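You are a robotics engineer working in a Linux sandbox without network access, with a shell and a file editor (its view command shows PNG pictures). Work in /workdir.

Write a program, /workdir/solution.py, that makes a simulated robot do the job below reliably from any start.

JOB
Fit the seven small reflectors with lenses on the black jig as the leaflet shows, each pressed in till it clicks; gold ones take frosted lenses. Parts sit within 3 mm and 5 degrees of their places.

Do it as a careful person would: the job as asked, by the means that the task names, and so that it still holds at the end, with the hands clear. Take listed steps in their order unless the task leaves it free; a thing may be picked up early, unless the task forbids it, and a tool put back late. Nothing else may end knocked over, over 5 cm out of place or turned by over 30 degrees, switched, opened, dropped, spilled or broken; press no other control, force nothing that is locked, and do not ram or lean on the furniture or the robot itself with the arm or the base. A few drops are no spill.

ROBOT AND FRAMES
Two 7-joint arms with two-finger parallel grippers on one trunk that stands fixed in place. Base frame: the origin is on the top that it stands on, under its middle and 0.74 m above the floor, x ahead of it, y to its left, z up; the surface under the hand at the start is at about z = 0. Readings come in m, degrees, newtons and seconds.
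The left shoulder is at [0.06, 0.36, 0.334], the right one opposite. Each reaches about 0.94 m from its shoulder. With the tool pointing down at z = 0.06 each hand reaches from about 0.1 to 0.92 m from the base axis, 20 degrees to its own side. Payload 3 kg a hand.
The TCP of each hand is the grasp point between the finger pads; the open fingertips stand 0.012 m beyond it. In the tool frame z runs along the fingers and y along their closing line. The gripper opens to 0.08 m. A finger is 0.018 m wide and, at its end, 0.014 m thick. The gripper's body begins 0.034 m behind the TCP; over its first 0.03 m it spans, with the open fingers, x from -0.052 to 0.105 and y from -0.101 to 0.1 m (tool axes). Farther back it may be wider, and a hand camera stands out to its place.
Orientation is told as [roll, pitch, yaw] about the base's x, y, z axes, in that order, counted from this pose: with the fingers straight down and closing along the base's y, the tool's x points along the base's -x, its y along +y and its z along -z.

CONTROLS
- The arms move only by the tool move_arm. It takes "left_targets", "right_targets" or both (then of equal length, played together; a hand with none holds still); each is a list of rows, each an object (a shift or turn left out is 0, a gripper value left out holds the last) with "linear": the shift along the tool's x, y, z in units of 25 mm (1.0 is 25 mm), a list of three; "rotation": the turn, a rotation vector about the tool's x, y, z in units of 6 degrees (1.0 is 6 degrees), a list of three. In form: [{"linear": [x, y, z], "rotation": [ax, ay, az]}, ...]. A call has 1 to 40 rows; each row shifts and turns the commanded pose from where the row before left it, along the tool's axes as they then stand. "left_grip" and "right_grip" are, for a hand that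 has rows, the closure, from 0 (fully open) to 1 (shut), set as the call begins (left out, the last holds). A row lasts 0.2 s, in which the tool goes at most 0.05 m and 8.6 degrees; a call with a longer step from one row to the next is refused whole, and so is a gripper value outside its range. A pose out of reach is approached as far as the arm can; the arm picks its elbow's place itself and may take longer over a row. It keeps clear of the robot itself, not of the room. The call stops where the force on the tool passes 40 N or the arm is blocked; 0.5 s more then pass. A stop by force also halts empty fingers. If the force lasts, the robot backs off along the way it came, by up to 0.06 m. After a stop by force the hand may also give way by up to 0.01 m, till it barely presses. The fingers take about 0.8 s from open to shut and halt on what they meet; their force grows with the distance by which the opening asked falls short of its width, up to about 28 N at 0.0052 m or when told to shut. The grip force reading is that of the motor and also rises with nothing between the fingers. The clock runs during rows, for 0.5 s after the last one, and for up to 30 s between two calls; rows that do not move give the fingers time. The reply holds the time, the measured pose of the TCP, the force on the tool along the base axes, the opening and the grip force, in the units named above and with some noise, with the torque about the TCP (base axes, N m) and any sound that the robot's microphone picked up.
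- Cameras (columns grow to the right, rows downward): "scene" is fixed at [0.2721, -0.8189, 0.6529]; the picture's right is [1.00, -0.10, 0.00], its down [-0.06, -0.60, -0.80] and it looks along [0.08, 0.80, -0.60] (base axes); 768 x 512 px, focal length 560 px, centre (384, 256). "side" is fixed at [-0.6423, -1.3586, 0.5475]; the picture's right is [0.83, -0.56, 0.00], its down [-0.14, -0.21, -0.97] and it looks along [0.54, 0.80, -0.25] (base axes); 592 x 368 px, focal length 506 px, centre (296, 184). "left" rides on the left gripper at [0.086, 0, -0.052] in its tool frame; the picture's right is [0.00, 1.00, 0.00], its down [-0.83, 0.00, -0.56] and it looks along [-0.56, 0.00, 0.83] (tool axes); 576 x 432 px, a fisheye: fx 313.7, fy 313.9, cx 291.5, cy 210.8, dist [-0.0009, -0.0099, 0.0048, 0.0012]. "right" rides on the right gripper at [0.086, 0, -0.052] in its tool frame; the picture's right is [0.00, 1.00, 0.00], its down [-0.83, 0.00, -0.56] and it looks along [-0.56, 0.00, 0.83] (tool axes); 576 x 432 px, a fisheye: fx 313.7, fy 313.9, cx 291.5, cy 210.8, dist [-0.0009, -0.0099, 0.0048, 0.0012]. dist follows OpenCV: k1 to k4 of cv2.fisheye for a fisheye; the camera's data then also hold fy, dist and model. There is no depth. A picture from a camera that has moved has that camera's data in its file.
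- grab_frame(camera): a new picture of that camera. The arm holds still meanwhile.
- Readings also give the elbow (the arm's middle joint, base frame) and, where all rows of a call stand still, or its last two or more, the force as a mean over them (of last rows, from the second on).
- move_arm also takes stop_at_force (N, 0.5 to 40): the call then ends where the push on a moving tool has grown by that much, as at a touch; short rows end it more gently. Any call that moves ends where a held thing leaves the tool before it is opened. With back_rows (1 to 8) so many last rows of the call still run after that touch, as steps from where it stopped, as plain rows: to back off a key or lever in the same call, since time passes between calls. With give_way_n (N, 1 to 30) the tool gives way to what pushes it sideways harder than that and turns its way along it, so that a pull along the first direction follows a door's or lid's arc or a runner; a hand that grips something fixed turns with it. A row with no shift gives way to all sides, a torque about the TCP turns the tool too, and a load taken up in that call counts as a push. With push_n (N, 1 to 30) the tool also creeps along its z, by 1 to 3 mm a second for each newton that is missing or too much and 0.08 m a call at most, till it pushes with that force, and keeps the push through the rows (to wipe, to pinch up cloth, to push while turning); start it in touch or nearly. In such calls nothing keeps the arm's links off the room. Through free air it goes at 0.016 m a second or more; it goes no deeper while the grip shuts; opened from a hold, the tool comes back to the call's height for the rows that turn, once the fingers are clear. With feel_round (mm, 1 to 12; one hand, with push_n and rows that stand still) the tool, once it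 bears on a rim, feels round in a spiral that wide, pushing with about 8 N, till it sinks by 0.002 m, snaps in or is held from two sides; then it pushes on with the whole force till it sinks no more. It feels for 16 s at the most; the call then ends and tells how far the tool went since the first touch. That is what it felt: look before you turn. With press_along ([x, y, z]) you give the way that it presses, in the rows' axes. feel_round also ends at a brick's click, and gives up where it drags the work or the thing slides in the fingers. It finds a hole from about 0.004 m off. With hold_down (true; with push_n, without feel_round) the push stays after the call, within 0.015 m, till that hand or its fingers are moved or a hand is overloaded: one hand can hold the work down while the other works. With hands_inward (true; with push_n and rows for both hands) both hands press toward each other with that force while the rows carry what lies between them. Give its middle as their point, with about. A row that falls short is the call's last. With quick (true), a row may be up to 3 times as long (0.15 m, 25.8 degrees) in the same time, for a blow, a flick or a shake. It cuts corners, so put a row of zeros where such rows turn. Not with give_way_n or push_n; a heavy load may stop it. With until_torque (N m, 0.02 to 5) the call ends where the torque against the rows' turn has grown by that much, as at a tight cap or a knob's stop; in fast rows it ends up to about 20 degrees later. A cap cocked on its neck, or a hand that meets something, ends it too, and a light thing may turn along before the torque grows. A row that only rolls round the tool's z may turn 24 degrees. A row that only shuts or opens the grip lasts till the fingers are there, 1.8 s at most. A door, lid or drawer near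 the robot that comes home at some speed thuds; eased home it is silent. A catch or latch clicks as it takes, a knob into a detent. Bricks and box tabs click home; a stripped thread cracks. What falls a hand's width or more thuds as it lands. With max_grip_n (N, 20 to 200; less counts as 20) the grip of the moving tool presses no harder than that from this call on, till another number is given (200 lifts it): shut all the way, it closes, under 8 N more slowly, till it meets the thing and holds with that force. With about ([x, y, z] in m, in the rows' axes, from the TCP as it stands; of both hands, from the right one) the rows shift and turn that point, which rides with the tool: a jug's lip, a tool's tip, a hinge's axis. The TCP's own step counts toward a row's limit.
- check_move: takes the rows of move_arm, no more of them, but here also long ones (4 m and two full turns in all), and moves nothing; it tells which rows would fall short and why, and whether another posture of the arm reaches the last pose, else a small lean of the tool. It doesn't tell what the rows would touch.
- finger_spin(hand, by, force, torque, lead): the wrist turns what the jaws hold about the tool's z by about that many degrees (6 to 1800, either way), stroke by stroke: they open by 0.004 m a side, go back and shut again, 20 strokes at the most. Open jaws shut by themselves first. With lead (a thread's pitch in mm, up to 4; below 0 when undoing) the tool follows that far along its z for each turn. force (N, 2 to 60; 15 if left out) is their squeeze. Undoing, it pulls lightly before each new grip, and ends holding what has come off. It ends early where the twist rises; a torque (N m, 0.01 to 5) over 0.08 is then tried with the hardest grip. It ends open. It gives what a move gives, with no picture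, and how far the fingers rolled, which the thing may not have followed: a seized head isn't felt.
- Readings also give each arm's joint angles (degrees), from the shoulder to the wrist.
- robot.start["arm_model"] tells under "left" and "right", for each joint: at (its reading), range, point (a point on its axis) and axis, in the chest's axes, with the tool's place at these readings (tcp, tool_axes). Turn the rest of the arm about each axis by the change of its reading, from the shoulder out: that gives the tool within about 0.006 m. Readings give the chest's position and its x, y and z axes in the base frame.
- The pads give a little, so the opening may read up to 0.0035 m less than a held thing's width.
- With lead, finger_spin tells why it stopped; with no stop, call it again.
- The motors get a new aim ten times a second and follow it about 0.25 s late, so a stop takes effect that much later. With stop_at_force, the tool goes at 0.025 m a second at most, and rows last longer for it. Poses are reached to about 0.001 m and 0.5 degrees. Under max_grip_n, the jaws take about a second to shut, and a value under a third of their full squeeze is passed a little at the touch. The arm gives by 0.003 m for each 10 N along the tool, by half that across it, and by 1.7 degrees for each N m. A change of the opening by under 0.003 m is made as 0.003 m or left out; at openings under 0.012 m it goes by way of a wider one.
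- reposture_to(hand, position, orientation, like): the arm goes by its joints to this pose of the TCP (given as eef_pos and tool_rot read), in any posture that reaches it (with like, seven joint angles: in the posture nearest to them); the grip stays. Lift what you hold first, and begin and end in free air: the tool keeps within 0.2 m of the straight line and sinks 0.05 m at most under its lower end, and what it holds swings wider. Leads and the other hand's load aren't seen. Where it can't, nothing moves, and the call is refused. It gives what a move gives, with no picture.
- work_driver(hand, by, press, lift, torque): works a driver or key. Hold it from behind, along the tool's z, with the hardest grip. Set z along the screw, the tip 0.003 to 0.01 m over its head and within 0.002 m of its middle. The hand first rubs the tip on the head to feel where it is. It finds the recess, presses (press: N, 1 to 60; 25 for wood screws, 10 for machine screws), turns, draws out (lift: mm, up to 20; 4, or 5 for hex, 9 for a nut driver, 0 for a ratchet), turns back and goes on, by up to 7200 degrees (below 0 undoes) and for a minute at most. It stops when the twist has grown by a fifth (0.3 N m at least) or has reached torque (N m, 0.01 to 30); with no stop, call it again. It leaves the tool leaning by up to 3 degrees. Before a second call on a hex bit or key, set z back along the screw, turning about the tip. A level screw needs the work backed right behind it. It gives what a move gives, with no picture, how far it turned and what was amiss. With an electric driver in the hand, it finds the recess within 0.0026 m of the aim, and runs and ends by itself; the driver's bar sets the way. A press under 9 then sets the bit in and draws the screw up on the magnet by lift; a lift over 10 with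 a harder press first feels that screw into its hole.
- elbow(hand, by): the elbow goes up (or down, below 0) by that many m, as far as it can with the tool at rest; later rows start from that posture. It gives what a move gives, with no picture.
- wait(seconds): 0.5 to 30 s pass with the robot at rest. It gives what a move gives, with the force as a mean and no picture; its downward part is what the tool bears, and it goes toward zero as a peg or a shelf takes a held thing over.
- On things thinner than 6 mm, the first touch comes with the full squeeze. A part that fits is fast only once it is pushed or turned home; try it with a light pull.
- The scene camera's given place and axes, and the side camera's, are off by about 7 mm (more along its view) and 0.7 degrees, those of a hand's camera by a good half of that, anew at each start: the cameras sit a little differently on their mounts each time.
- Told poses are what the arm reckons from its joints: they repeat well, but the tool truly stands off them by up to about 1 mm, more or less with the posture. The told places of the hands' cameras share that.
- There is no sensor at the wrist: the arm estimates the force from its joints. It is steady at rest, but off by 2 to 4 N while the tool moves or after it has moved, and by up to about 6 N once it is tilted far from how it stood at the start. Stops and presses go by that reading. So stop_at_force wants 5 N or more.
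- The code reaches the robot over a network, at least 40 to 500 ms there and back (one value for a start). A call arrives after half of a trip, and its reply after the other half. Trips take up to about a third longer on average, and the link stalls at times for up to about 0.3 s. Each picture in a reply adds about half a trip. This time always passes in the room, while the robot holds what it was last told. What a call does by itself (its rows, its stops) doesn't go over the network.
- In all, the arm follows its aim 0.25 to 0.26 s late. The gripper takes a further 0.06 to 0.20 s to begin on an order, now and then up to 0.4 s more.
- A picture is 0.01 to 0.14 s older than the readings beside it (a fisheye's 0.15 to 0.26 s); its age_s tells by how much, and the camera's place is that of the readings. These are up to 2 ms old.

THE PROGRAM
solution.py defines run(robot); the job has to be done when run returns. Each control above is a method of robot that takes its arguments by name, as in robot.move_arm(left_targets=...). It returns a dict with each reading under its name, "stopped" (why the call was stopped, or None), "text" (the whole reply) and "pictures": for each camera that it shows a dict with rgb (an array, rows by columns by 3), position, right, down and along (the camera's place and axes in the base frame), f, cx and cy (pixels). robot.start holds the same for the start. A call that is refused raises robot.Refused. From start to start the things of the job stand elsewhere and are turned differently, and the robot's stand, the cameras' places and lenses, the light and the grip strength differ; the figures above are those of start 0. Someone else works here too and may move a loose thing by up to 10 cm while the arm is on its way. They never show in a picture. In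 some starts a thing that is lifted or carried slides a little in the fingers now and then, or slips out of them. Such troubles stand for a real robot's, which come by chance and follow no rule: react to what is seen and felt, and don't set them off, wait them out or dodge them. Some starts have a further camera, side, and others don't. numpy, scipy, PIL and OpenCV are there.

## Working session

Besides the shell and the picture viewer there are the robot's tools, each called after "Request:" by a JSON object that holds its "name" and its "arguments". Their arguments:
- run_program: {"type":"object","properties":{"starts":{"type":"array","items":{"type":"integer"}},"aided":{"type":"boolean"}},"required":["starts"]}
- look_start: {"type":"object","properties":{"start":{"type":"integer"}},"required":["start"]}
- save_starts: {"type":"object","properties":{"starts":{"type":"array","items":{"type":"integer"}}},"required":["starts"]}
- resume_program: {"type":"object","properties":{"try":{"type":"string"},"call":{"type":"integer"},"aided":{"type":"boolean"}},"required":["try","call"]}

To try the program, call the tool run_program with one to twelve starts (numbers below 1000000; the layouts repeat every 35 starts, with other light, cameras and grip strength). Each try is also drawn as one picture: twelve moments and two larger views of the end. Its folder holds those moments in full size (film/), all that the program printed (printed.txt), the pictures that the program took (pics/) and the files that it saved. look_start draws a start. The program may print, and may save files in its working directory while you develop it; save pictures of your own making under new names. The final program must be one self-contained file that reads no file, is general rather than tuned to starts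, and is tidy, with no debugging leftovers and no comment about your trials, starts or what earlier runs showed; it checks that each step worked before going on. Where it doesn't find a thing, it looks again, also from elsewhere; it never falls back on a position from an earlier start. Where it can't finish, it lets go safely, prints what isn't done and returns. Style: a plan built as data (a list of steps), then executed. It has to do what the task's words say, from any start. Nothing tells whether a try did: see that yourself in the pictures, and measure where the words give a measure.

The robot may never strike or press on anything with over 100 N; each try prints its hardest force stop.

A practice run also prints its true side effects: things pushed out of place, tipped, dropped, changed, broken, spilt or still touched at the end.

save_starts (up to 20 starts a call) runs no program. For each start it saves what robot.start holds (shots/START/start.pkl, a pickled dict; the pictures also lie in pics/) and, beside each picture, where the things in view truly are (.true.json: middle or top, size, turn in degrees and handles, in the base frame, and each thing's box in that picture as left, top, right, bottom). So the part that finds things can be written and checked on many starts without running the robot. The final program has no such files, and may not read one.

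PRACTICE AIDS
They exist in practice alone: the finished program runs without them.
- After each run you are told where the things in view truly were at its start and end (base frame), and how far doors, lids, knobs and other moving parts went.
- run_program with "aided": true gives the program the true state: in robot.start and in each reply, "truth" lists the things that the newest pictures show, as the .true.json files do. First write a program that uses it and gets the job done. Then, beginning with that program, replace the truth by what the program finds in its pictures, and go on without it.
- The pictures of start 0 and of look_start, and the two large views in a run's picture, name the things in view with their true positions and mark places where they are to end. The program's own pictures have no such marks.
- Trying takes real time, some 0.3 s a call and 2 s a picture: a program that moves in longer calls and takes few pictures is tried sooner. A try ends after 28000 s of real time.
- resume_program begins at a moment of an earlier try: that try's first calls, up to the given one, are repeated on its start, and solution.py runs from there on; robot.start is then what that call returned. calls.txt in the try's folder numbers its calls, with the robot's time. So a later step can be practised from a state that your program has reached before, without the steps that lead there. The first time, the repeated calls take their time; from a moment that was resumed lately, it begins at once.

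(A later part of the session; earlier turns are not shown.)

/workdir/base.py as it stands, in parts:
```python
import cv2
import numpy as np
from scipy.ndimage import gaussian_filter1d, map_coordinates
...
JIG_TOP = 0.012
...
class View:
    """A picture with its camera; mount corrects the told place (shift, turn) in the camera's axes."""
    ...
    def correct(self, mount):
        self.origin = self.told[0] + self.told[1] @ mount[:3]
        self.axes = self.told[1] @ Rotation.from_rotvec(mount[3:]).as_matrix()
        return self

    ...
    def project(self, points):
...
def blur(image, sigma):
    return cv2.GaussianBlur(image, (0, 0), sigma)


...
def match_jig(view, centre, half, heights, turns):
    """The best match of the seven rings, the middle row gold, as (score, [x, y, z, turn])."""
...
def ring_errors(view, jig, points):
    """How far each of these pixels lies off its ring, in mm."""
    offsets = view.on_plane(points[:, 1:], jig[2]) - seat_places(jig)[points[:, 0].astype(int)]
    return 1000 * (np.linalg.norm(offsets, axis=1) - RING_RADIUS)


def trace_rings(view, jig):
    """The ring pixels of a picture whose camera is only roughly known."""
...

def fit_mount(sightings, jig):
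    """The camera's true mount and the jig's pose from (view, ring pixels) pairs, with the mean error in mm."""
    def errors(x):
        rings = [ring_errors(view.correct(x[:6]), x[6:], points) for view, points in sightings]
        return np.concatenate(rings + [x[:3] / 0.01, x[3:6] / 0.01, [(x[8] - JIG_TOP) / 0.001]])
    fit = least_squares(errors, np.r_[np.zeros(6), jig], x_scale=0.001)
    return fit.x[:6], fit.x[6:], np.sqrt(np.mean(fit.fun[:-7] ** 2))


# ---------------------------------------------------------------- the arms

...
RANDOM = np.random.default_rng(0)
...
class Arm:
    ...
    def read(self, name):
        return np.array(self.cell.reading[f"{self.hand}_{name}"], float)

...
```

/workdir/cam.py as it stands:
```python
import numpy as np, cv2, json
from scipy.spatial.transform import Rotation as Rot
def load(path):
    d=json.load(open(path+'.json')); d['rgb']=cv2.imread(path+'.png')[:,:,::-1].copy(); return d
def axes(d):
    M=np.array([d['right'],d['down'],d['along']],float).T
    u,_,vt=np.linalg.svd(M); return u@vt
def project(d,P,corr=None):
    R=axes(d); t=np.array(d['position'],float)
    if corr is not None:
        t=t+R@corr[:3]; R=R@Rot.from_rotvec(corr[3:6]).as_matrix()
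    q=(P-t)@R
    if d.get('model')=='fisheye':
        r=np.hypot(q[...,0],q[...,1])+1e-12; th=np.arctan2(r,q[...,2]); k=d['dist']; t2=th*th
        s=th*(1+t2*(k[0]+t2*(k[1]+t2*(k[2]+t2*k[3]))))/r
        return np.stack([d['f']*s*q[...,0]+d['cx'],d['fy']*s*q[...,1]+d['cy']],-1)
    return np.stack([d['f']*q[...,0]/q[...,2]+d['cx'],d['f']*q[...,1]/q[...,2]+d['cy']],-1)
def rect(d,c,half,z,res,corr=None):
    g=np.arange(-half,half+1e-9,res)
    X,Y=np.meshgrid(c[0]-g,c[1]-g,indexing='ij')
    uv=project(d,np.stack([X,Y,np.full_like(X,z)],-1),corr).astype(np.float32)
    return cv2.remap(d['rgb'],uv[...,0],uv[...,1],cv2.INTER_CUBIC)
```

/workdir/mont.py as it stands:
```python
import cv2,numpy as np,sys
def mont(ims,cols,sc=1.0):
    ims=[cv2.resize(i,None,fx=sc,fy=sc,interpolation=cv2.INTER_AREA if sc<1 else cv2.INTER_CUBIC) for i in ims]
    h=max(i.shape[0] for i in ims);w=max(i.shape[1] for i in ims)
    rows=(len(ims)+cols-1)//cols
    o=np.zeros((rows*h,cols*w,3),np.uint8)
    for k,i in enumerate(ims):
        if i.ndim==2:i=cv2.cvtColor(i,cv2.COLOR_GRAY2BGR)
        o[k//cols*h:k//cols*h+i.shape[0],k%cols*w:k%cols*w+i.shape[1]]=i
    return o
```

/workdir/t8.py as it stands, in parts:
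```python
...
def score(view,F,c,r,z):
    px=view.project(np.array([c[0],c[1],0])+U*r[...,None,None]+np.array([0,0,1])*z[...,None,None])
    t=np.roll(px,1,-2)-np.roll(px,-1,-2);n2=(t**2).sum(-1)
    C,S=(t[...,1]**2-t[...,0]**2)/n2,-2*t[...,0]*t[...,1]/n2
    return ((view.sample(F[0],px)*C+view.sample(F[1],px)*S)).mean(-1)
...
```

View /workdir/runs/020_start11/film.png

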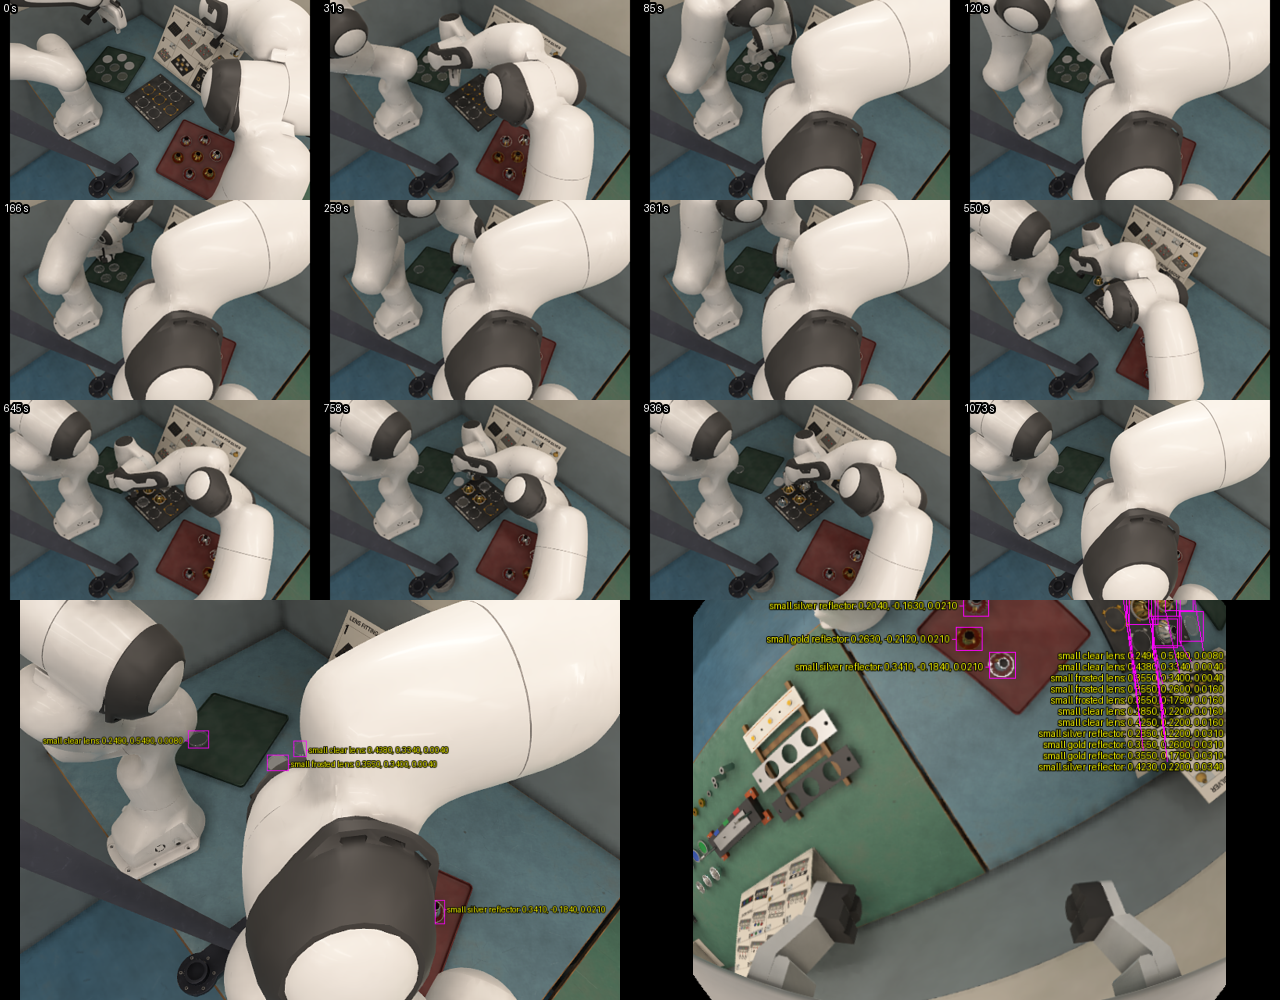

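```bash
cd /workdir && c(){ sed -n "$2" runs/020_start$1/printed.txt | sed -e 's/ J \[.*//' | cut -c1-150; echo; }; c 22 '98,174p'; c 23 '50,58p;90,128p'; ls runs/020_start23
```

```text
measure False silver [ 0.33  -0.223  0.004] [0. 0. 0.] 0
down t 430.1 [0.3305, -0.2234, 0.0453] [0.0, 30.2, 15.1] F [1.2, -2.1, 0.9] op 0.0801 0.1  
shut t 431.7 [0.33, -0.2233, 0.0453] [0.0, 30.2, 15.1] F [0.9, -1.3, -0.3] op 0.0194 30.8  
up t 434.8 [0.3601, -0.2151, 0.0998] [0.0, 30.2, 15.1] F [-0.4, -1.6, -2.2] op 0.0194 31.0  
over t 441.3 [0.2341, 0.0698, 0.1001] [-0.3, 30.1, 14.9] F [-0.5, -4.2, -1.1] op 0.0194 30.7  
measure True silver [0.234 0.07  0.03 ] [-0.5    -0.4     0.0923] 0
set t 447.0 [0.2373, 0.0684, 0.0614] [-0.3, 30.1, 14.9] F [-0.6, -1.3, 0.6] op 0.0194 31.1 STOP ): the force on the tool changed by as muc 
press t 448.3 [0.2374, 0.0684, 0.0614] [-0.1, 29.9, 14.9] F [-1.5, -1.5, 5.2] op 0.0194 31.2  
press t 449.5 [0.2376, 0.0688, 0.0609] [-0.2, 29.9, 14.8] F [-2.1, -0.8, 10.0] op 0.0194 30.9  
press t 450.7 [0.2371, 0.0689, 0.0604] [-0.4, 29.9, 15.0] F [-4.5, -2.7, 13.9] op 0.0194 31.4  
press t 451.9 [0.2367, 0.0691, 0.06] [-0.5, 29.9, 15.0] F [-4.3, -3.5, 16.0] op 0.0194 31.4  
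press t 453.2 [0.2368, 0.0693, 0.06] [-0.5, 30.0, 15.0] F [-6.7, -2.4, 20.1] op 0.0194 31.4  
press t 454.4 [0.2365, 0.0695, 0.0598] [-0.6, 29.9, 15.0] F [-8.3, -3.9, 25.7] op 0.0194 30.6  
press t 455.7 [0.2364, 0.0695, 0.0597] [-0.6, 29.9, 15.0] F [-9.0, -4.9, 29.0] op 0.0194 31.4  
press t 457.0 [0.2363, 0.0695, 0.0596] [-0.6, 29.9, 15.0] F [-9.5, -5.8, 32.2] op 0.0194 31.4  
measure False silver [0.235 0.071 0.015] [ 0.458   0.8978 -0.4   ] 0
TROUBLE silver 5 the reflector did not click
trouble t 463.1 [0.2376, 0.0687, 0.0995] [0.1, 29.9, 15.0] F [-0.2, -2.7, -0.1] op 0.0801 0.0  
measure False silver [0.235 0.071 0.015] [0. 0. 0.] 0
down t 487.8 [0.235, 0.0715, 0.054] [-0.1, 0.0, 59.9] F [0.9, -1.7, 0.6] op 0.0801 0.1  
shut t 489.4 [0.2349, 0.0714, 0.054] [-0.1, 0.0, 60.0] F [1.0, -1.3, 0.5] op 0.0196 31.3  
up t 492.4 [0.2344, 0.0706, 0.0999] [-0.2, 0.0, 60.0] F [1.0, -1.0, -1.5] op 0.0196 30.4  
over t 494.9 [0.2343, 0.0698, 0.1] [-0.1, 0.1, 45.0] F [1.4, -1.8, -0.5] op 0.0196 31.2  
measure True silver [0.234 0.069 0.03 ] [-0.6 -0.6  0.8] 0
set t 501.0 [0.238, 0.0703, 0.0587] [-0.2, 0.1, 45.0] F [0.9, -1.9, 1.1] op 0.0196 30.9 STOP ): the force on the tool changed by as muc 
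press t 502.3 [0.238, 0.0695, 0.0587] [-0.2, 0.0, 45.0] F [0.5, -0.4, 3.2] op 0.0196 30.5  
press t 503.5 [0.2381, 0.0697, 0.0587] [-0.3, 0.0, 44.9] F [-1.0, -2.1, 8.3] op 0.0196 31.4  
press t 504.7 [0.238, 0.0699, 0.0585] [-0.5, -0.1, 44.9] F [-0.5, -3.6, 10.8] op 0.0196 31.5  
press t 505.9 [0.2379, 0.0702, 0.0579] [-0.6, -0.3, 44.9] F [-0.2, -2.2, 13.9] op 0.0196 31.1  
press t 507.1 [0.2381, 0.0702, 0.0578] [-0.6, -0.2, 45.0] F [-2.3, -3.4, 16.0] op 0.0196 31.1  
press t 508.4 [0.2377, 0.0705, 0.0575] [-0.8, -0.3, 44.9] F [-1.2, -4.7, 19.9] op 0.0196 31.3  
press t 509.6 [0.2377, 0.0708, 0.0571] [-0.8, -0.2, 45.0] F [-3.7, -6.6, 23.8] op 0.0196 30.6  
press t 510.8 [0.2375, 0.0709, 0.057] [-0.9, -0.3, 45.0] F [-3.3, -7.6, 26.3] op 0.0196 31.2  
measure False silver [0.235 0.07  0.015] [ 0.458  -0.1022 -0.4   ] 0
TROUBLE silver 5 the reflector did not click
trouble t 516.8 [0.237, 0.0696, 0.1006] [-0.2, 0.1, 45.0] F [1.5, -2.2, -2.0] op 0.0799 0.1  
measure False silver [0.235 0.07  0.015] [0. 0. 0.] 0
down t 540.5 [0.2353, 0.07, 0.0533] [0.2, 0.0, 59.9] F [2.5, -0.7, 0.2] op 0.0799 0.0  
shut t 542.2 [0.2354, 0.07, 0.0538] [0.2, 0.0, 59.9] F [2.3, -1.8, 2.8] op 0.0198 30.5  
up t 545.3 [0.2347, 0.0697, 0.0996] [0.2, 0.1, 59.9] F [0.8, -1.8, -1.2] op 0.0198 31.3  
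over t 547.7 [0.2346, 0.0701, 0.0997] [-0.1, 0.0, 45.1] F [0.2, -2.1, -1.2] op 0.0198 31.0  
measure True silver [0.235 0.07  0.029] [0.1 0.  0.2] 0
set t 553.9 [0.2363, 0.0691, 0.0539] [-0.1, 0.0, 45.1] F [0.2, -1.9, 0.7] op 0.0198 31.1 STOP ): the force on the tool changed by as muc 
press t 555.1 [0.2364, 0.0691, 0.0538] [0.0, -0.1, 45.1] F [-0.3, -1.2, 4.9] op 0.0198 31.1  
press t 556.4 [0.2364, 0.0691, 0.0538] [0.0, -0.1, 45.1] F [-0.7, -1.6, 7.0] op 0.0198 30.6  
press t 557.6 [0.2365, 0.0693, 0.0538] [0.0, -0.1, 45.1] F [-0.8, -2.3, 9.6] op 0.0198 30.9  
press t 558.9 [0.2367, 0.0698, 0.0537] [0.0, -0.2, 45.1] F [-1.7, -3.7, 14.5] op 0.0198 31.4  
press t 560.1 [0.2369, 0.0703, 0.0536] [0.0, -0.2, 45.1] F [-2.1, -5.2, 16.8] op 0.0198 30.3  
press t 561.3 [0.2366, 0.0703, 0.0526] [0.1, -0.3, 45.1] F [-1.7, -5.1, 20.4] op 0.0198 30.8  snap
measure False silver [0.236 0.069 0.014] [ 1.458  -1.1022 -1.4   ] 0
measure False silver [ 0.372 -0.291  0.004] [0. 0. 0.] 0
down t 578.5 [0.3719, -0.2912, 0.0437] [0.2, 9.9, -29.9] F [0.2, -1.7, 2.5] op 0.0801 0.0  
shut t 580.2 [0.3718, -0.2911, 0.0436] [0.2, 9.9, -29.9] F [0.3, -1.8, 2.5] op 0.0198 30.7  
up t 583.3 [0.3803, -0.2962, 0.1] [0.1, 9.9, -29.9] F [-1.2, -2.3, -0.8] op 0.0198 31.3  
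over t 589.1 [0.3745, 0.0703, 0.1] [0.0, 9.9, -30.0] F [-0.1, -1.9, 0.9] op 0.0198 30.6  
measure True silver [0.374 0.07  0.029] [-0.5    -0.2    -0.2195] 0
set t 595.6 [0.3759, 0.0713, 0.0554] [0.0, 10.2, -30.0] F [-1.4, -1.9, 1.9] op 0.0198 31.1 STOP d): the force on the tool changed by as mu 
press t 596.8 [0.376, 0.0714, 0.0553] [0.0, 10.2, -30.0] F [-2.3, -2.8, 6.5] op 0.0198 31.3  
press t 598.1 [0.3759, 0.0715, 0.0553] [0.1, 10.1, -30.0] F [-1.5, -3.3, 8.2] op 0.0198 31.4  
press t 599.3 [0.3761, 0.0715, 0.0552] [0.0, 10.2, -30.0] F [-3.9, -4.5, 11.6] op 0.0198 30.7  
press t 600.5 [0.3761, 0.0715, 0.0552] [0.0, 10.2, -30.0] F [-5.5, -6.1, 16.7] op 0.0198 31.1  
press t 601.7 [0.3761, 0.0716, 0.0551] [0.0, 10.2, -30.0] F [-6.4, -6.7, 19.0] op 0.0198 30.4  
press t 603.1 [0.3762, 0.0707, 0.0541] [0.3, 10.2, -29.9] F [0.3, -1.8, -0.1] op 0.0198 31.0 STOP ): the force on the tool passed its limit  snap
measure False silver [0.375 0.071 0.014] [ 0.4581  1.0422 -1.4   ] 0
measure False silver [ 0.208 -0.292  0.004] [0. 0. 0.] 0
down t 621.5 [0.2077, -0.2919, 0.0453] [0.0, 45.1, 15.1] F [-0.1, -1.9, 1.1] op 0.0801 0.1  
shut t 623.1 [0.2076, -0.2919, 0.0453] [0.0, 45.1, 15.1] F [0.2, -2.0, 0.9] op 0.0194 31.6  
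up t 626.5 [0.2604, -0.2781, 0.0999] [0.0, 45.1, 15.1] F [0.4, -2.3, -1.4] op 0.0194 31.4  
over t 636.0 [0.2344, -0.0098, 0.1004] [-0.2, 44.9, -150.0] F [3.5, -0.3, -2.1] op 0.0194 31.3  
measure True silver [ 0.234 -0.01   0.03 ] [-0.7    -0.2     0.0492] 0
set t 642.1 [0.2343, -0.0097, 0.0567] [-0.2, 44.9, -150.1] F [2.8, 1.3, 2.2] op 0.0194 31.4 STOP d): the force on the tool changed by as mu 
press t 643.4 [0.2347, -0.0095, 0.0565] [-0.2, 45.0, -150.1] F [1.2, -0.4, 9.3] op 0.0194 30.8  
press t 644.6 [0.2346, -0.0092, 0.0564] [-0.3, 45.0, -150.2] F [1.2, -1.1, 13.2] op 0.0194 30.8  
press t 645.9 [0.2345, -0.0094, 0.0563] [-0.4, 45.1, -150.3] F [1.1, 0.2, 16.2] op 0.0194 30.9  
press t 647.1 [0.2344, -0.0095, 0.0552] [-0.3, 45.2, -150.3] F [2.9, -0.8, 1.1] op 0.0194 30.7 STOP ): the force on the tool passed its limit  snap
measure False silver [ 0.234 -0.01   0.014] [-0.4595 -0.1023 -1.4   ] 0
measure False silver [ 0.33  -0.358  0.004] [0. 0. 0.] 0

down t 303.0 [0.2476, 0.3157, 0.0169] [0.0, 0.0, -165.0] F [0.2, -1.2, 1.2] op 0.0685 0.1  
shut t 305.0 [0.2476, 0.3157, 0.017] [0.0, 0.0, -165.0] F [0.0, -1.2, 1.3] op 0.0539 17.6  
up t 308.2 [0.2474, 0.3159, 0.0577] [0.0, 0.0, -165.0] F [-0.1, -1.1, 0.8] op 0.0539 17.6  
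over t 320.2 [0.2356, -0.03, 0.0583] [-0.2, -0.1, -90.1] F [-0.1, -0.7, 0.0] op 0.0539 17.7  
measure True clear [ 0.235 -0.029  0.026] [-0.2  0.2  0.2] 0
set t 326.4 [0.238, -0.0323, 0.0283] [0.1, -0.2, -90.2] F [0.3, -0.3, 1.2] op 0.0539 17.3 STOP : the force on the tool changed by as much 
measure False clear [ 0.238 -0.033  0.015] [ 2.7992 -3.1862  3.    ] 6
TROUBLE clear 5 the lens does not sit in its seat
trouble t 330.3 [0.2382, -0.0321, 0.0573] [0.1, -0.2, -90.1] F [1.2, -1.6, -0.8] op 0.08 0.0  
measure False gold [ 0.304 -0.07   0.014] [-1.0201  0.4371 -1.4   ] 0
measure False gold [ 0.233 -0.409  0.004] [0. 0. 0.] 0
down t 475.9 [0.2323, -0.409, 0.0456] [-0.2, 40.0, -15.2] F [3.3, 1.6, 1.3] op 0.0797 0.0  
shut t 477.9 [0.2324, -0.4089, 0.0456] [-0.1, 40.0, -15.2] F [3.2, 1.6, 1.3] op 0.0192 37.9  
up t 481.5 [0.2766, -0.4205, 0.0991] [-0.1, 40.1, -15.2] F [1.0, 2.3, 1.0] op 0.0192 38.1  
over t 484.8 [0.3052, -0.15, 0.1002] [0.0, 40.1, 0.0] F [2.4, 0.3, 0.2] op 0.0192 37.9  
measure True gold [ 0.305 -0.15   0.029] [0.1    0.3    0.0776] 0
set t 491.0 [0.3057, -0.1525, 0.0611] [-0.1, 40.0, -0.1] F [2.8, 1.1, 0.8] op 0.0192 38.1 STOP ): the force on the tool changed by as muc 
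press t 492.3 [0.3058, -0.1524, 0.0611] [-0.2, 40.1, -0.2] F [2.0, 0.8, 4.2] op 0.0192 38.0  
press t 493.6 [0.3059, -0.1521, 0.0606] [-0.5, 40.1, -0.4] F [0.0, 1.1, 11.2] op 0.0192 37.9  
press t 494.9 [0.3059, -0.152, 0.0601] [-0.5, 40.2, -0.3] F [-1.3, 3.0, 15.0] op 0.0192 37.8  
press t 496.2 [0.306, -0.1517, 0.0598] [-0.5, 40.2, -0.4] F [-2.2, 4.2, 18.7] op 0.0192 37.8  
press t 497.5 [0.3059, -0.1513, 0.0593] [-0.7, 40.2, -0.5] F [-3.6, 4.6, 22.5] op 0.0192 38.1  
press t 498.8 [0.3058, -0.1509, 0.0591] [-0.9, 40.2, -0.6] F [-4.6, 5.8, 27.9] op 0.0192 37.8  
press t 500.1 [0.3058, -0.1508, 0.0589] [-1.0, 40.3, -0.6] F [-5.4, 6.3, 31.2] op 0.0192 37.6  
measure False gold [ 0.305 -0.15   0.015] [ 0.0666  0.437  -0.4   ] 0
TROUBLE gold 2 the reflector did not click
trouble t 506.6 [0.3057, -0.1526, 0.0997] [-0.2, 40.1, -0.1] F [2.1, 1.1, -0.3] op 0.08 0.1  
measure False gold [ 0.305 -0.15   0.015] [0. 0. 0.] 0
down t 528.6 [0.3055, -0.15, 0.0549] [0.0, 10.2, -0.2] F [1.0, 0.4, -0.1] op 0.08 0.1  
shut t 530.5 [0.3053, -0.1499, 0.0549] [0.0, 10.2, -0.2] F [0.9, 0.4, -0.1] op 0.0192 37.9  
up t 533.8 [0.3126, -0.1504, 0.0996] [0.0, 10.2, -0.2] F [1.0, 0.7, -0.3] op 0.0192 37.4  
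over t 536.1 [0.3052, -0.1506, 0.0997] [0.1, 10.0, 14.8] F [2.4, 1.3, -0.7] op 0.0192 37.8  
measure True gold [ 0.305 -0.15   0.031] [0.4    0.7    1.2805] 0
set t 542.5 [0.305, -0.1532, 0.0592] [0.1, 10.0, 14.7] F [1.7, 0.8, -1.1] op 0.0192 37.7 STOP ): the force on the tool changed by as muc 
press t 543.8 [0.3052, -0.1531, 0.059] [0.0, 10.0, 14.7] F [0.8, 0.6, 2.2] op 0.0192 38.2  
press t 545.1 [0.3055, -0.1527, 0.0588] [-0.3, 10.0, 14.6] F [-0.3, 0.4, 10.9] op 0.0192 38.3  
press t 546.4 [0.3057, -0.152, 0.0583] [-0.4, 10.0, 14.6] F [-1.0, 0.9, 15.2] op 0.0192 37.7  
press t 547.8 [0.306, -0.152, 0.058] [-0.5, 9.9, 14.6] F [-1.4, 2.2, 19.5] op 0.0192 37.9  
press t 549.1 [0.306, -0.1519, 0.0576] [-0.7, 9.9, 14.6] F [-3.2, 2.6, 24.5] op 0.0195 38.3  
press t 550.4 [0.306, -0.1517, 0.0573] [-0.8, 9.8, 14.6] F [-4.3, 2.1, 29.5] op 0.0195 37.7  
press t 552.0 [0.3061, -0.1514, 0.0573] [-0.9, 9.9, 14.6] F [-0.3, 1.4, 1.7] op 0.0195 37.4 STOP ): the force on the tool passed its limit  
press t 553.3 [0.3063, -0.151, 0.0572] [-1.2, 10.0, 14.6] F [-1.5, 1.6, 9.9] op 0.0192 38.1  
measure False gold [ 0.305 -0.152  0.017] [ 0.0666 -1.563   1.6   ] 7
TROUBLE gold 2 the reflector does not sit in its seat
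trouble t 559.3 [0.3056, -0.1534, 0.1001] [-0.8, 9.8, 14.8] F [1.1, -0.1, -0.3] op 0.08 0.2  
measure False gold [ 0.305 -0.152  0.017] [0. 0. 0.] 7
down t 579.9 [0.3049, -0.1522, 0.0573] [0.1, 10.2, 0.0] F [0.4, 0.9, 0.6] op 0.08 0.0  
shut t 581.6 [0.3048, -0.1522, 0.0573] [0.1, 10.3, 0.0] F [0.4, 1.0, 0.2] op 0.0201 38.2  

calls.txt
film
film.png
log.pkl
pics
printed.txt
solution.py
```

```bash
cd /workdir && cat > data.py <<'E'
import pickle,glob,json,cam,numpy as np
def entries(run):
    log=pickle.load(open(run+'/log.pkl','rb'))
    files={h:sorted(glob.glob(f'{run}/pics/*_{h}.json'),key=lambda f:int(f.split('/')[-1].split('_')[0])) for h in ('left','right')}
    files={h:[f for f in fs if not f.split('/')[-1].startswith('000_')] for h,fs in files.items()}
    final={}
    for e in log: final[e['hand']]=(e['mount'],e['jig'])
    for e in log:
        fs=files[e['hand']]
        for k,f in enumerate(fs):
            if np.allclose(json.load(open(f))['position'],e['position']):
                e['file']=f[:-5];del fs[:k+1];break
        else: continue
        e['run']=run
        if e['hand'] in final: e['mount'],e['jig']=final[e['hand']]
        yield e
if __name__=='__main__':
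    import collections
    for r in sorted(glob.glob('runs/019*')+glob.glob('runs/020*')):
        E=list(entries(r));print(r,len(E),len(pickle.load(open(r+'/log.pkl','rb'))),collections.Counter(e['tag'] for e in E),{e['hand']:np.round(e['jig'],4) for e in E})
E
python3 data.py
```

```text
runs/019_start0 103 103 Counter({'hover': 14, 'shut': 14, 'up': 14, 'over': 14, 'low': 14, 'after': 14, 'view': 12, 'pressed': 7}) {'right': array([ 0.3549, -0.0204,  0.0129, -0.002 ]), 'left': array([ 0.354 , -0.02  ,  0.0116, -0.0006])}
runs/020_start11 270 270 Counter({'view': 67, 'hover': 33, 'shut': 26, 'up': 26, 'over': 25, 'low': 25, 'after': 25, 'trouble': 25, 'pressed': 18}) {'right': array([0.3548, 0.2601, 0.0121, 0.0005]), 'left': array([0.357 , 0.2597, 0.0145, 0.0034])}
runs/020_start15 152 152 Counter({'view': 24, 'hover': 19, 'shut': 19, 'up': 19, 'over': 18, 'low': 18, 'after': 18, 'pressed': 11, 'trouble': 6}) {'right': array([ 0.3547,  0.0803,  0.0123, -0.0019]), 'left': array([ 0.3548,  0.0801,  0.0123, -0.0005])}
runs/020_start22 156 156 Counter({'view': 24, 'hover': 19, 'shut': 19, 'up': 19, 'over': 19, 'low': 19, 'after': 19, 'pressed': 12, 'trouble': 6}) {'right': array([ 0.3045,  0.03  ,  0.0121, -0.001 ]), 'left': array([0.3055, 0.0298, 0.0125, 0.0023])}
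runs/020_start23 204 204 Counter({'view': 36, 'hover': 24, 'shut': 24, 'up': 24, 'over': 23, 'low': 23, 'after': 23, 'pressed': 15, 'trouble': 12}) {'right': array([ 0.305 , -0.0704,  0.0126, -0.0011]), 'left': array([ 0.3051, -0.0699,  0.0125, -0.0016])}
runs/020_start4 165 165 Counter({'view': 41, 'hover': 18, 'shut': 18, 'up': 18, 'over': 18, 'low': 18, 'after': 18, 'pressed': 11, 'trouble': 5}) {'right': array([ 0.3552,  0.1809,  0.0137, -0.0006]), 'left': array([ 0.3552,  0.1793,  0.0114, -0.0008])}
runs/020_start7 114 114 Counter({'view': 15, 'hover': 15, 'shut': 15, 'up': 15, 'over': 15, 'low': 15, 'after': 15, 'pressed': 8, 'trouble': 1}) {'right': array([ 0.3546,  0.0795,  0.0118, -0.0016]), 'left': array([ 0.3547,  0.0793,  0.0122, -0.0017])}
```

```bash
cd /workdir && python3 - <<'E'
s=open('base.py').read()
old=s[s.index('def fit_mount'):s.index('# ---------------------------------------------------------------- the arms')]
new='''def fit_mount(sightings, jig):
    """The camera's true mount and the jig's pose from (view, ring pixels) pairs, with the mean error in mm."""
    def errors(x):
        rings = [ring_errors(view.correct(x[:6]), np.insert(x[6:], 2, JIG_TOP), points) for view, points in sightings]
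        return np.concatenate(rings + [x[:6] / 0.01])
    fit = least_squares(errors, np.r_[np.zeros(6), np.delete(jig, 2)], x_scale=0.001)
    return fit.x[:6], np.insert(fit.x[6:], 2, JIG_TOP), np.sqrt(np.mean(fit.fun[:-6] ** 2))


'''
s=s.replace(old,new).replace('import cv2\n','from functools import cached_property\nfrom typing import NamedTuple\n\nimport cv2\n')
open('base.py','w').write(s)
E
cat > recal.py <<'E'
from base import *
import data,cam,glob,pickle,sys
np.set_printoptions(linewidth=200,suppress=True,precision=4)
ALL=[]
for r in sorted(glob.glob('runs/019*')+glob.glob('runs/020*')):
    E=list(data.entries(r))
    for h in ('right','left'):
        V=[e for e in E if e['hand']==h][:5]
        vs=[View(cam.load(e['file'])) for e in V]
        j0=V[0]['jig'].copy()
        res=[match_jig(vs[0],j0[:2],(0.08,0.13),[z],np.radians([-3,0,3])) for z in (0.002,0.012,0.022)]
        sc,jig=max(res,key=lambda x:x[0]);jig[2]=JIG_TOP
        S=[(v,trace_rings(v,jig)) for v in vs[1:]]
        m,j,e=fit_mount(S,jig);S.append((vs[0],trace_rings(vs[0].correct(m),j)));m,j,e=fit_mount(S,j)
        print(r,h,round(sc,3),m*1000,j,round(e,3),np.bincount(np.concatenate([p[:,0] for _,p in S]).astype(int)))
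        for x in E:
            if x['hand']==h: x['mount'],x['jig']=m,j
    ALL+=E
pickle.dump(ALL,open('all.pkl','wb'))
E
OMP_NUM_THREADS=1 python3 recal.py
```

```text
runs/019_start0 right 0.655 [-0.3455 -1.9251  2.8592 -4.1111  1.0746  9.3011] [ 0.3548 -0.0204  0.012  -0.0024] 0.149 [233 242 242 241 238 230 222]
runs/019_start0 left 0.587 [-5.2634 -0.4361 10.6938 -4.4821 -6.2886  1.1029] [ 0.354  -0.02    0.012  -0.0008] 0.135 [236 235 202 245 221 222 200]
runs/020_start11 right 0.716 [-0.4923 -1.9763  1.1235 -4.6376  3.7016  4.9033] [ 0.3548  0.18    0.012  -0.0008] 0.188 [245 236 144 235 192 221 175]
runs/020_start11 left 0.529 [-0.9649 -0.0616  2.5295  8.7929 -1.8068  3.5338] [0.3574 0.1799 0.012  0.0065] 0.538 [230 215 128 237 185 213 143]
runs/020_start15 right 0.67 [ 2.7486  0.4677 -0.9569 -7.1695  2.0392  1.3182] [ 0.3547  0.0803  0.012  -0.002 ] 0.153 [206 239 240 227 234 210 214]
runs/020_start15 left 0.596 [ 1.8764 -0.3504 -2.5192  3.3951  7.3237 -4.6752] [ 0.3548  0.0801  0.012  -0.0004] 0.139 [236 237 230 227 239 216 225]
runs/020_start22 right 0.682 [  4.3822   1.493    1.2194 -11.3645   4.0695  10.0696] [ 0.3045  0.03    0.012  -0.0011] 0.169 [207 237 245 222 230 212 225]
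runs/020_start22 left 0.558 [-3.1707 -0.2426 -3.9032  2.2231  3.7363 -2.2219] [0.3055 0.0298 0.012  0.0025] 0.158 [247 232 220 241 226 230 204]
runs/020_start23 right 0.639 [  1.389   -2.4758  -8.5897 -11.1723   0.968    2.2945] [ 0.305  -0.0705  0.012  -0.0014] 0.113 [201 228 231 215 226 209 213]
runs/020_start23 left 0.585 [-2.2552 -3.0485  0.8652 -3.4304 -1.8137  1.1088] [ 0.3051 -0.0699  0.012  -0.0015] 0.162 [237 243 225 237 240 224 230]
runs/020_start4 right 0.699 [-0.9624 -2.1574 -2.0244 -9.3105  2.2068  2.3976] [ 0.3551  0.1809  0.012  -0.0011] 0.245 [224 243 228 234 237 230 221]
runs/020_start4 left 0.553 [-4.2014 -2.6582  3.9254  0.0303  1.2407 -4.4548] [ 0.3553  0.1793  0.012  -0.0011] 0.173 [241 239 229 245 233 227 220]
runs/020_start7 right 0.677 [ 2.7181 -1.0026  0.8299 -2.7272  2.3518  1.5292] [ 0.3546  0.0795  0.012  -0.0016] 0.155 [214 238 243 231 238 223 221]
runs/020_start7 left 0.547 [-4.6169  1.1051 -1.6551  0.1674  4.5477 -2.3654] [ 0.3547  0.0793  0.012  -0.0015] 0.185 [212 204 197 224 199 207 198]
```

```bash
cd /workdir && cat > per.py <<'E'
from base import *
import cam,pickle,sys,time
from mont import mont
np.set_printoptions(linewidth=200,suppress=True,precision=3)
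ALL=pickle.load(open('all.pkl','rb'))
def getview(e): return View(cam.load(e['file']),e['mount'])
def edge_field(view,sigma,reach,floor):
    down,right=np.gradient(blur(np.log(view.rgb+20),sigma),axis=(0,1))
    power=(right**2+down**2).mean(2)
    strongest=cv2.dilate(power,np.ones((reach,reach)))
    return np.dstack([(down**2-right**2).mean(2),-2*(right*down).mean(2)])/np.sqrt((power+floor**2)*(strongest+floor**2))[...,None]
A=np.radians(np.arange(0,360,7.5));U=np.c_[np.cos(A),np.sin(A),0*A]
def outline(view,field,circles,poses):
    """scores[pose,circle]"""
    local=np.array([U*r+[0,0,z] for r,z in circles])
    R=Rotation.from_rotvec(np.c_[poses[:,3:],np.zeros(len(poses))]).as_matrix()
    px=view.project(poses[:,None,None,:3]+local@R.transpose(0,2,1)[:,None]).astype(np.float32)
    t=np.roll(px,1,2)-np.roll(px,-1,2);n2=(t**2).sum(-1)+1e-9
    f=cv2.remap(field,px.reshape(len(poses),-1,2),None,cv2.INTER_LINEAR).reshape(px.shape)
    return ((f[...,0]*(t[...,0]**2-t[...,1]**2)+f[...,1]*2*t[...,0]*t[...,1])/n2).mean(2)
def cem(score,start,spread,rounds=7,count=200):
    mean,cov=np.array(start,float),np.diag(np.square(spread))
    for _ in range(rounds):
        poses=RANDOM.multivariate_normal(mean,cov,count)
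        elite=poses[np.argsort(-score(poses))[:count//8]]
        mean,cov=elite.mean(0),0.7*np.cov(elite.T)+0.2*cov
    return mean
H={'lens':0.008,'reflector':0.034}
def things(e,name):
    return [(t['name'].split()[1],np.array(t['centre'])-[0,0,H[name]/2],t['tilt']) for t in e['truth'] if 'small' in t['name'] and name in t['name']]
C={'lens':[(0.027,0.0078),(0.0258,0.0015)],'reflector':[(0.0095,0.0337),(0.0248,0.001)]}
if __name__=='__main__':
    R_,Z_=np.meshgrid(np.arange(0.006,0.030,0.0001),np.arange(0.040,-0.004,-0.0002))
    acc={};cnt={}
    for e in ALL:
        if e['tag']!='hover' or e['run'].endswith('11'): continue
        name='lens' if e['hand']=='left' else 'reflector'
        v=getview(e);F=edge_field(v,0.7,7,0.012)
        for kind,foot,tilt in things(e,name):
            if tilt or foot[2]>0.005 or np.linalg.norm(foot[:2]-e['place'][:2])>0.06: continue
            p=cem(lambda P:outline(v,F,C[name],P).mean(1),np.r_[foot,0,0],[.001,.001,0,0,0],5,100)
            if cnt.get(kind,0)>=14: continue
            rr=R_[::2,::2];zz=Z_[::2,::2]
            s=np.concatenate([outline(v,F,list(zip(r,z)),p[None]) for r,z in zip(rr,zz)])
            acc[kind]=acc.get(kind,0)+s;cnt[kind]=cnt.get(kind,0)+1
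    out=[]
    for k in acc:
        a=acc[k]/cnt[k];print(k,cnt[k],a.max())
        im=cv2.resize(cv2.applyColorMap(np.clip(a/0.7*255,0,255).astype(np.uint8),cv2.COLORMAP_JET),None,fx=6,fy=6)
        for r in list(range(8,12))+list(range(23,30)): cv2.line(im,((r-6)*30+3,0),((r-6)*30+3,700),(255,255,255));cv2.putText(im,str(r),((r-6)*30+3,12),0,.4,(255,255,255))
        for z in range(0,40,2): cv2.line(im,(0,(40-z)*15+3),(720,(40-z)*15+3),(255,255,255));cv2.putText(im,k+str(z),(200,(40-z)*15+3),0,.4,(255,255,255))
        out.append(im)
    cv2.imwrite('v/a.png',mont(out,2))
E
OMP_NUM_THREADS=1 python3 per.py
```

```text
frosted 14 0.7195266
clear 14 0.7518419
gold 14 0.55739176
silver 14 0.58844745
```

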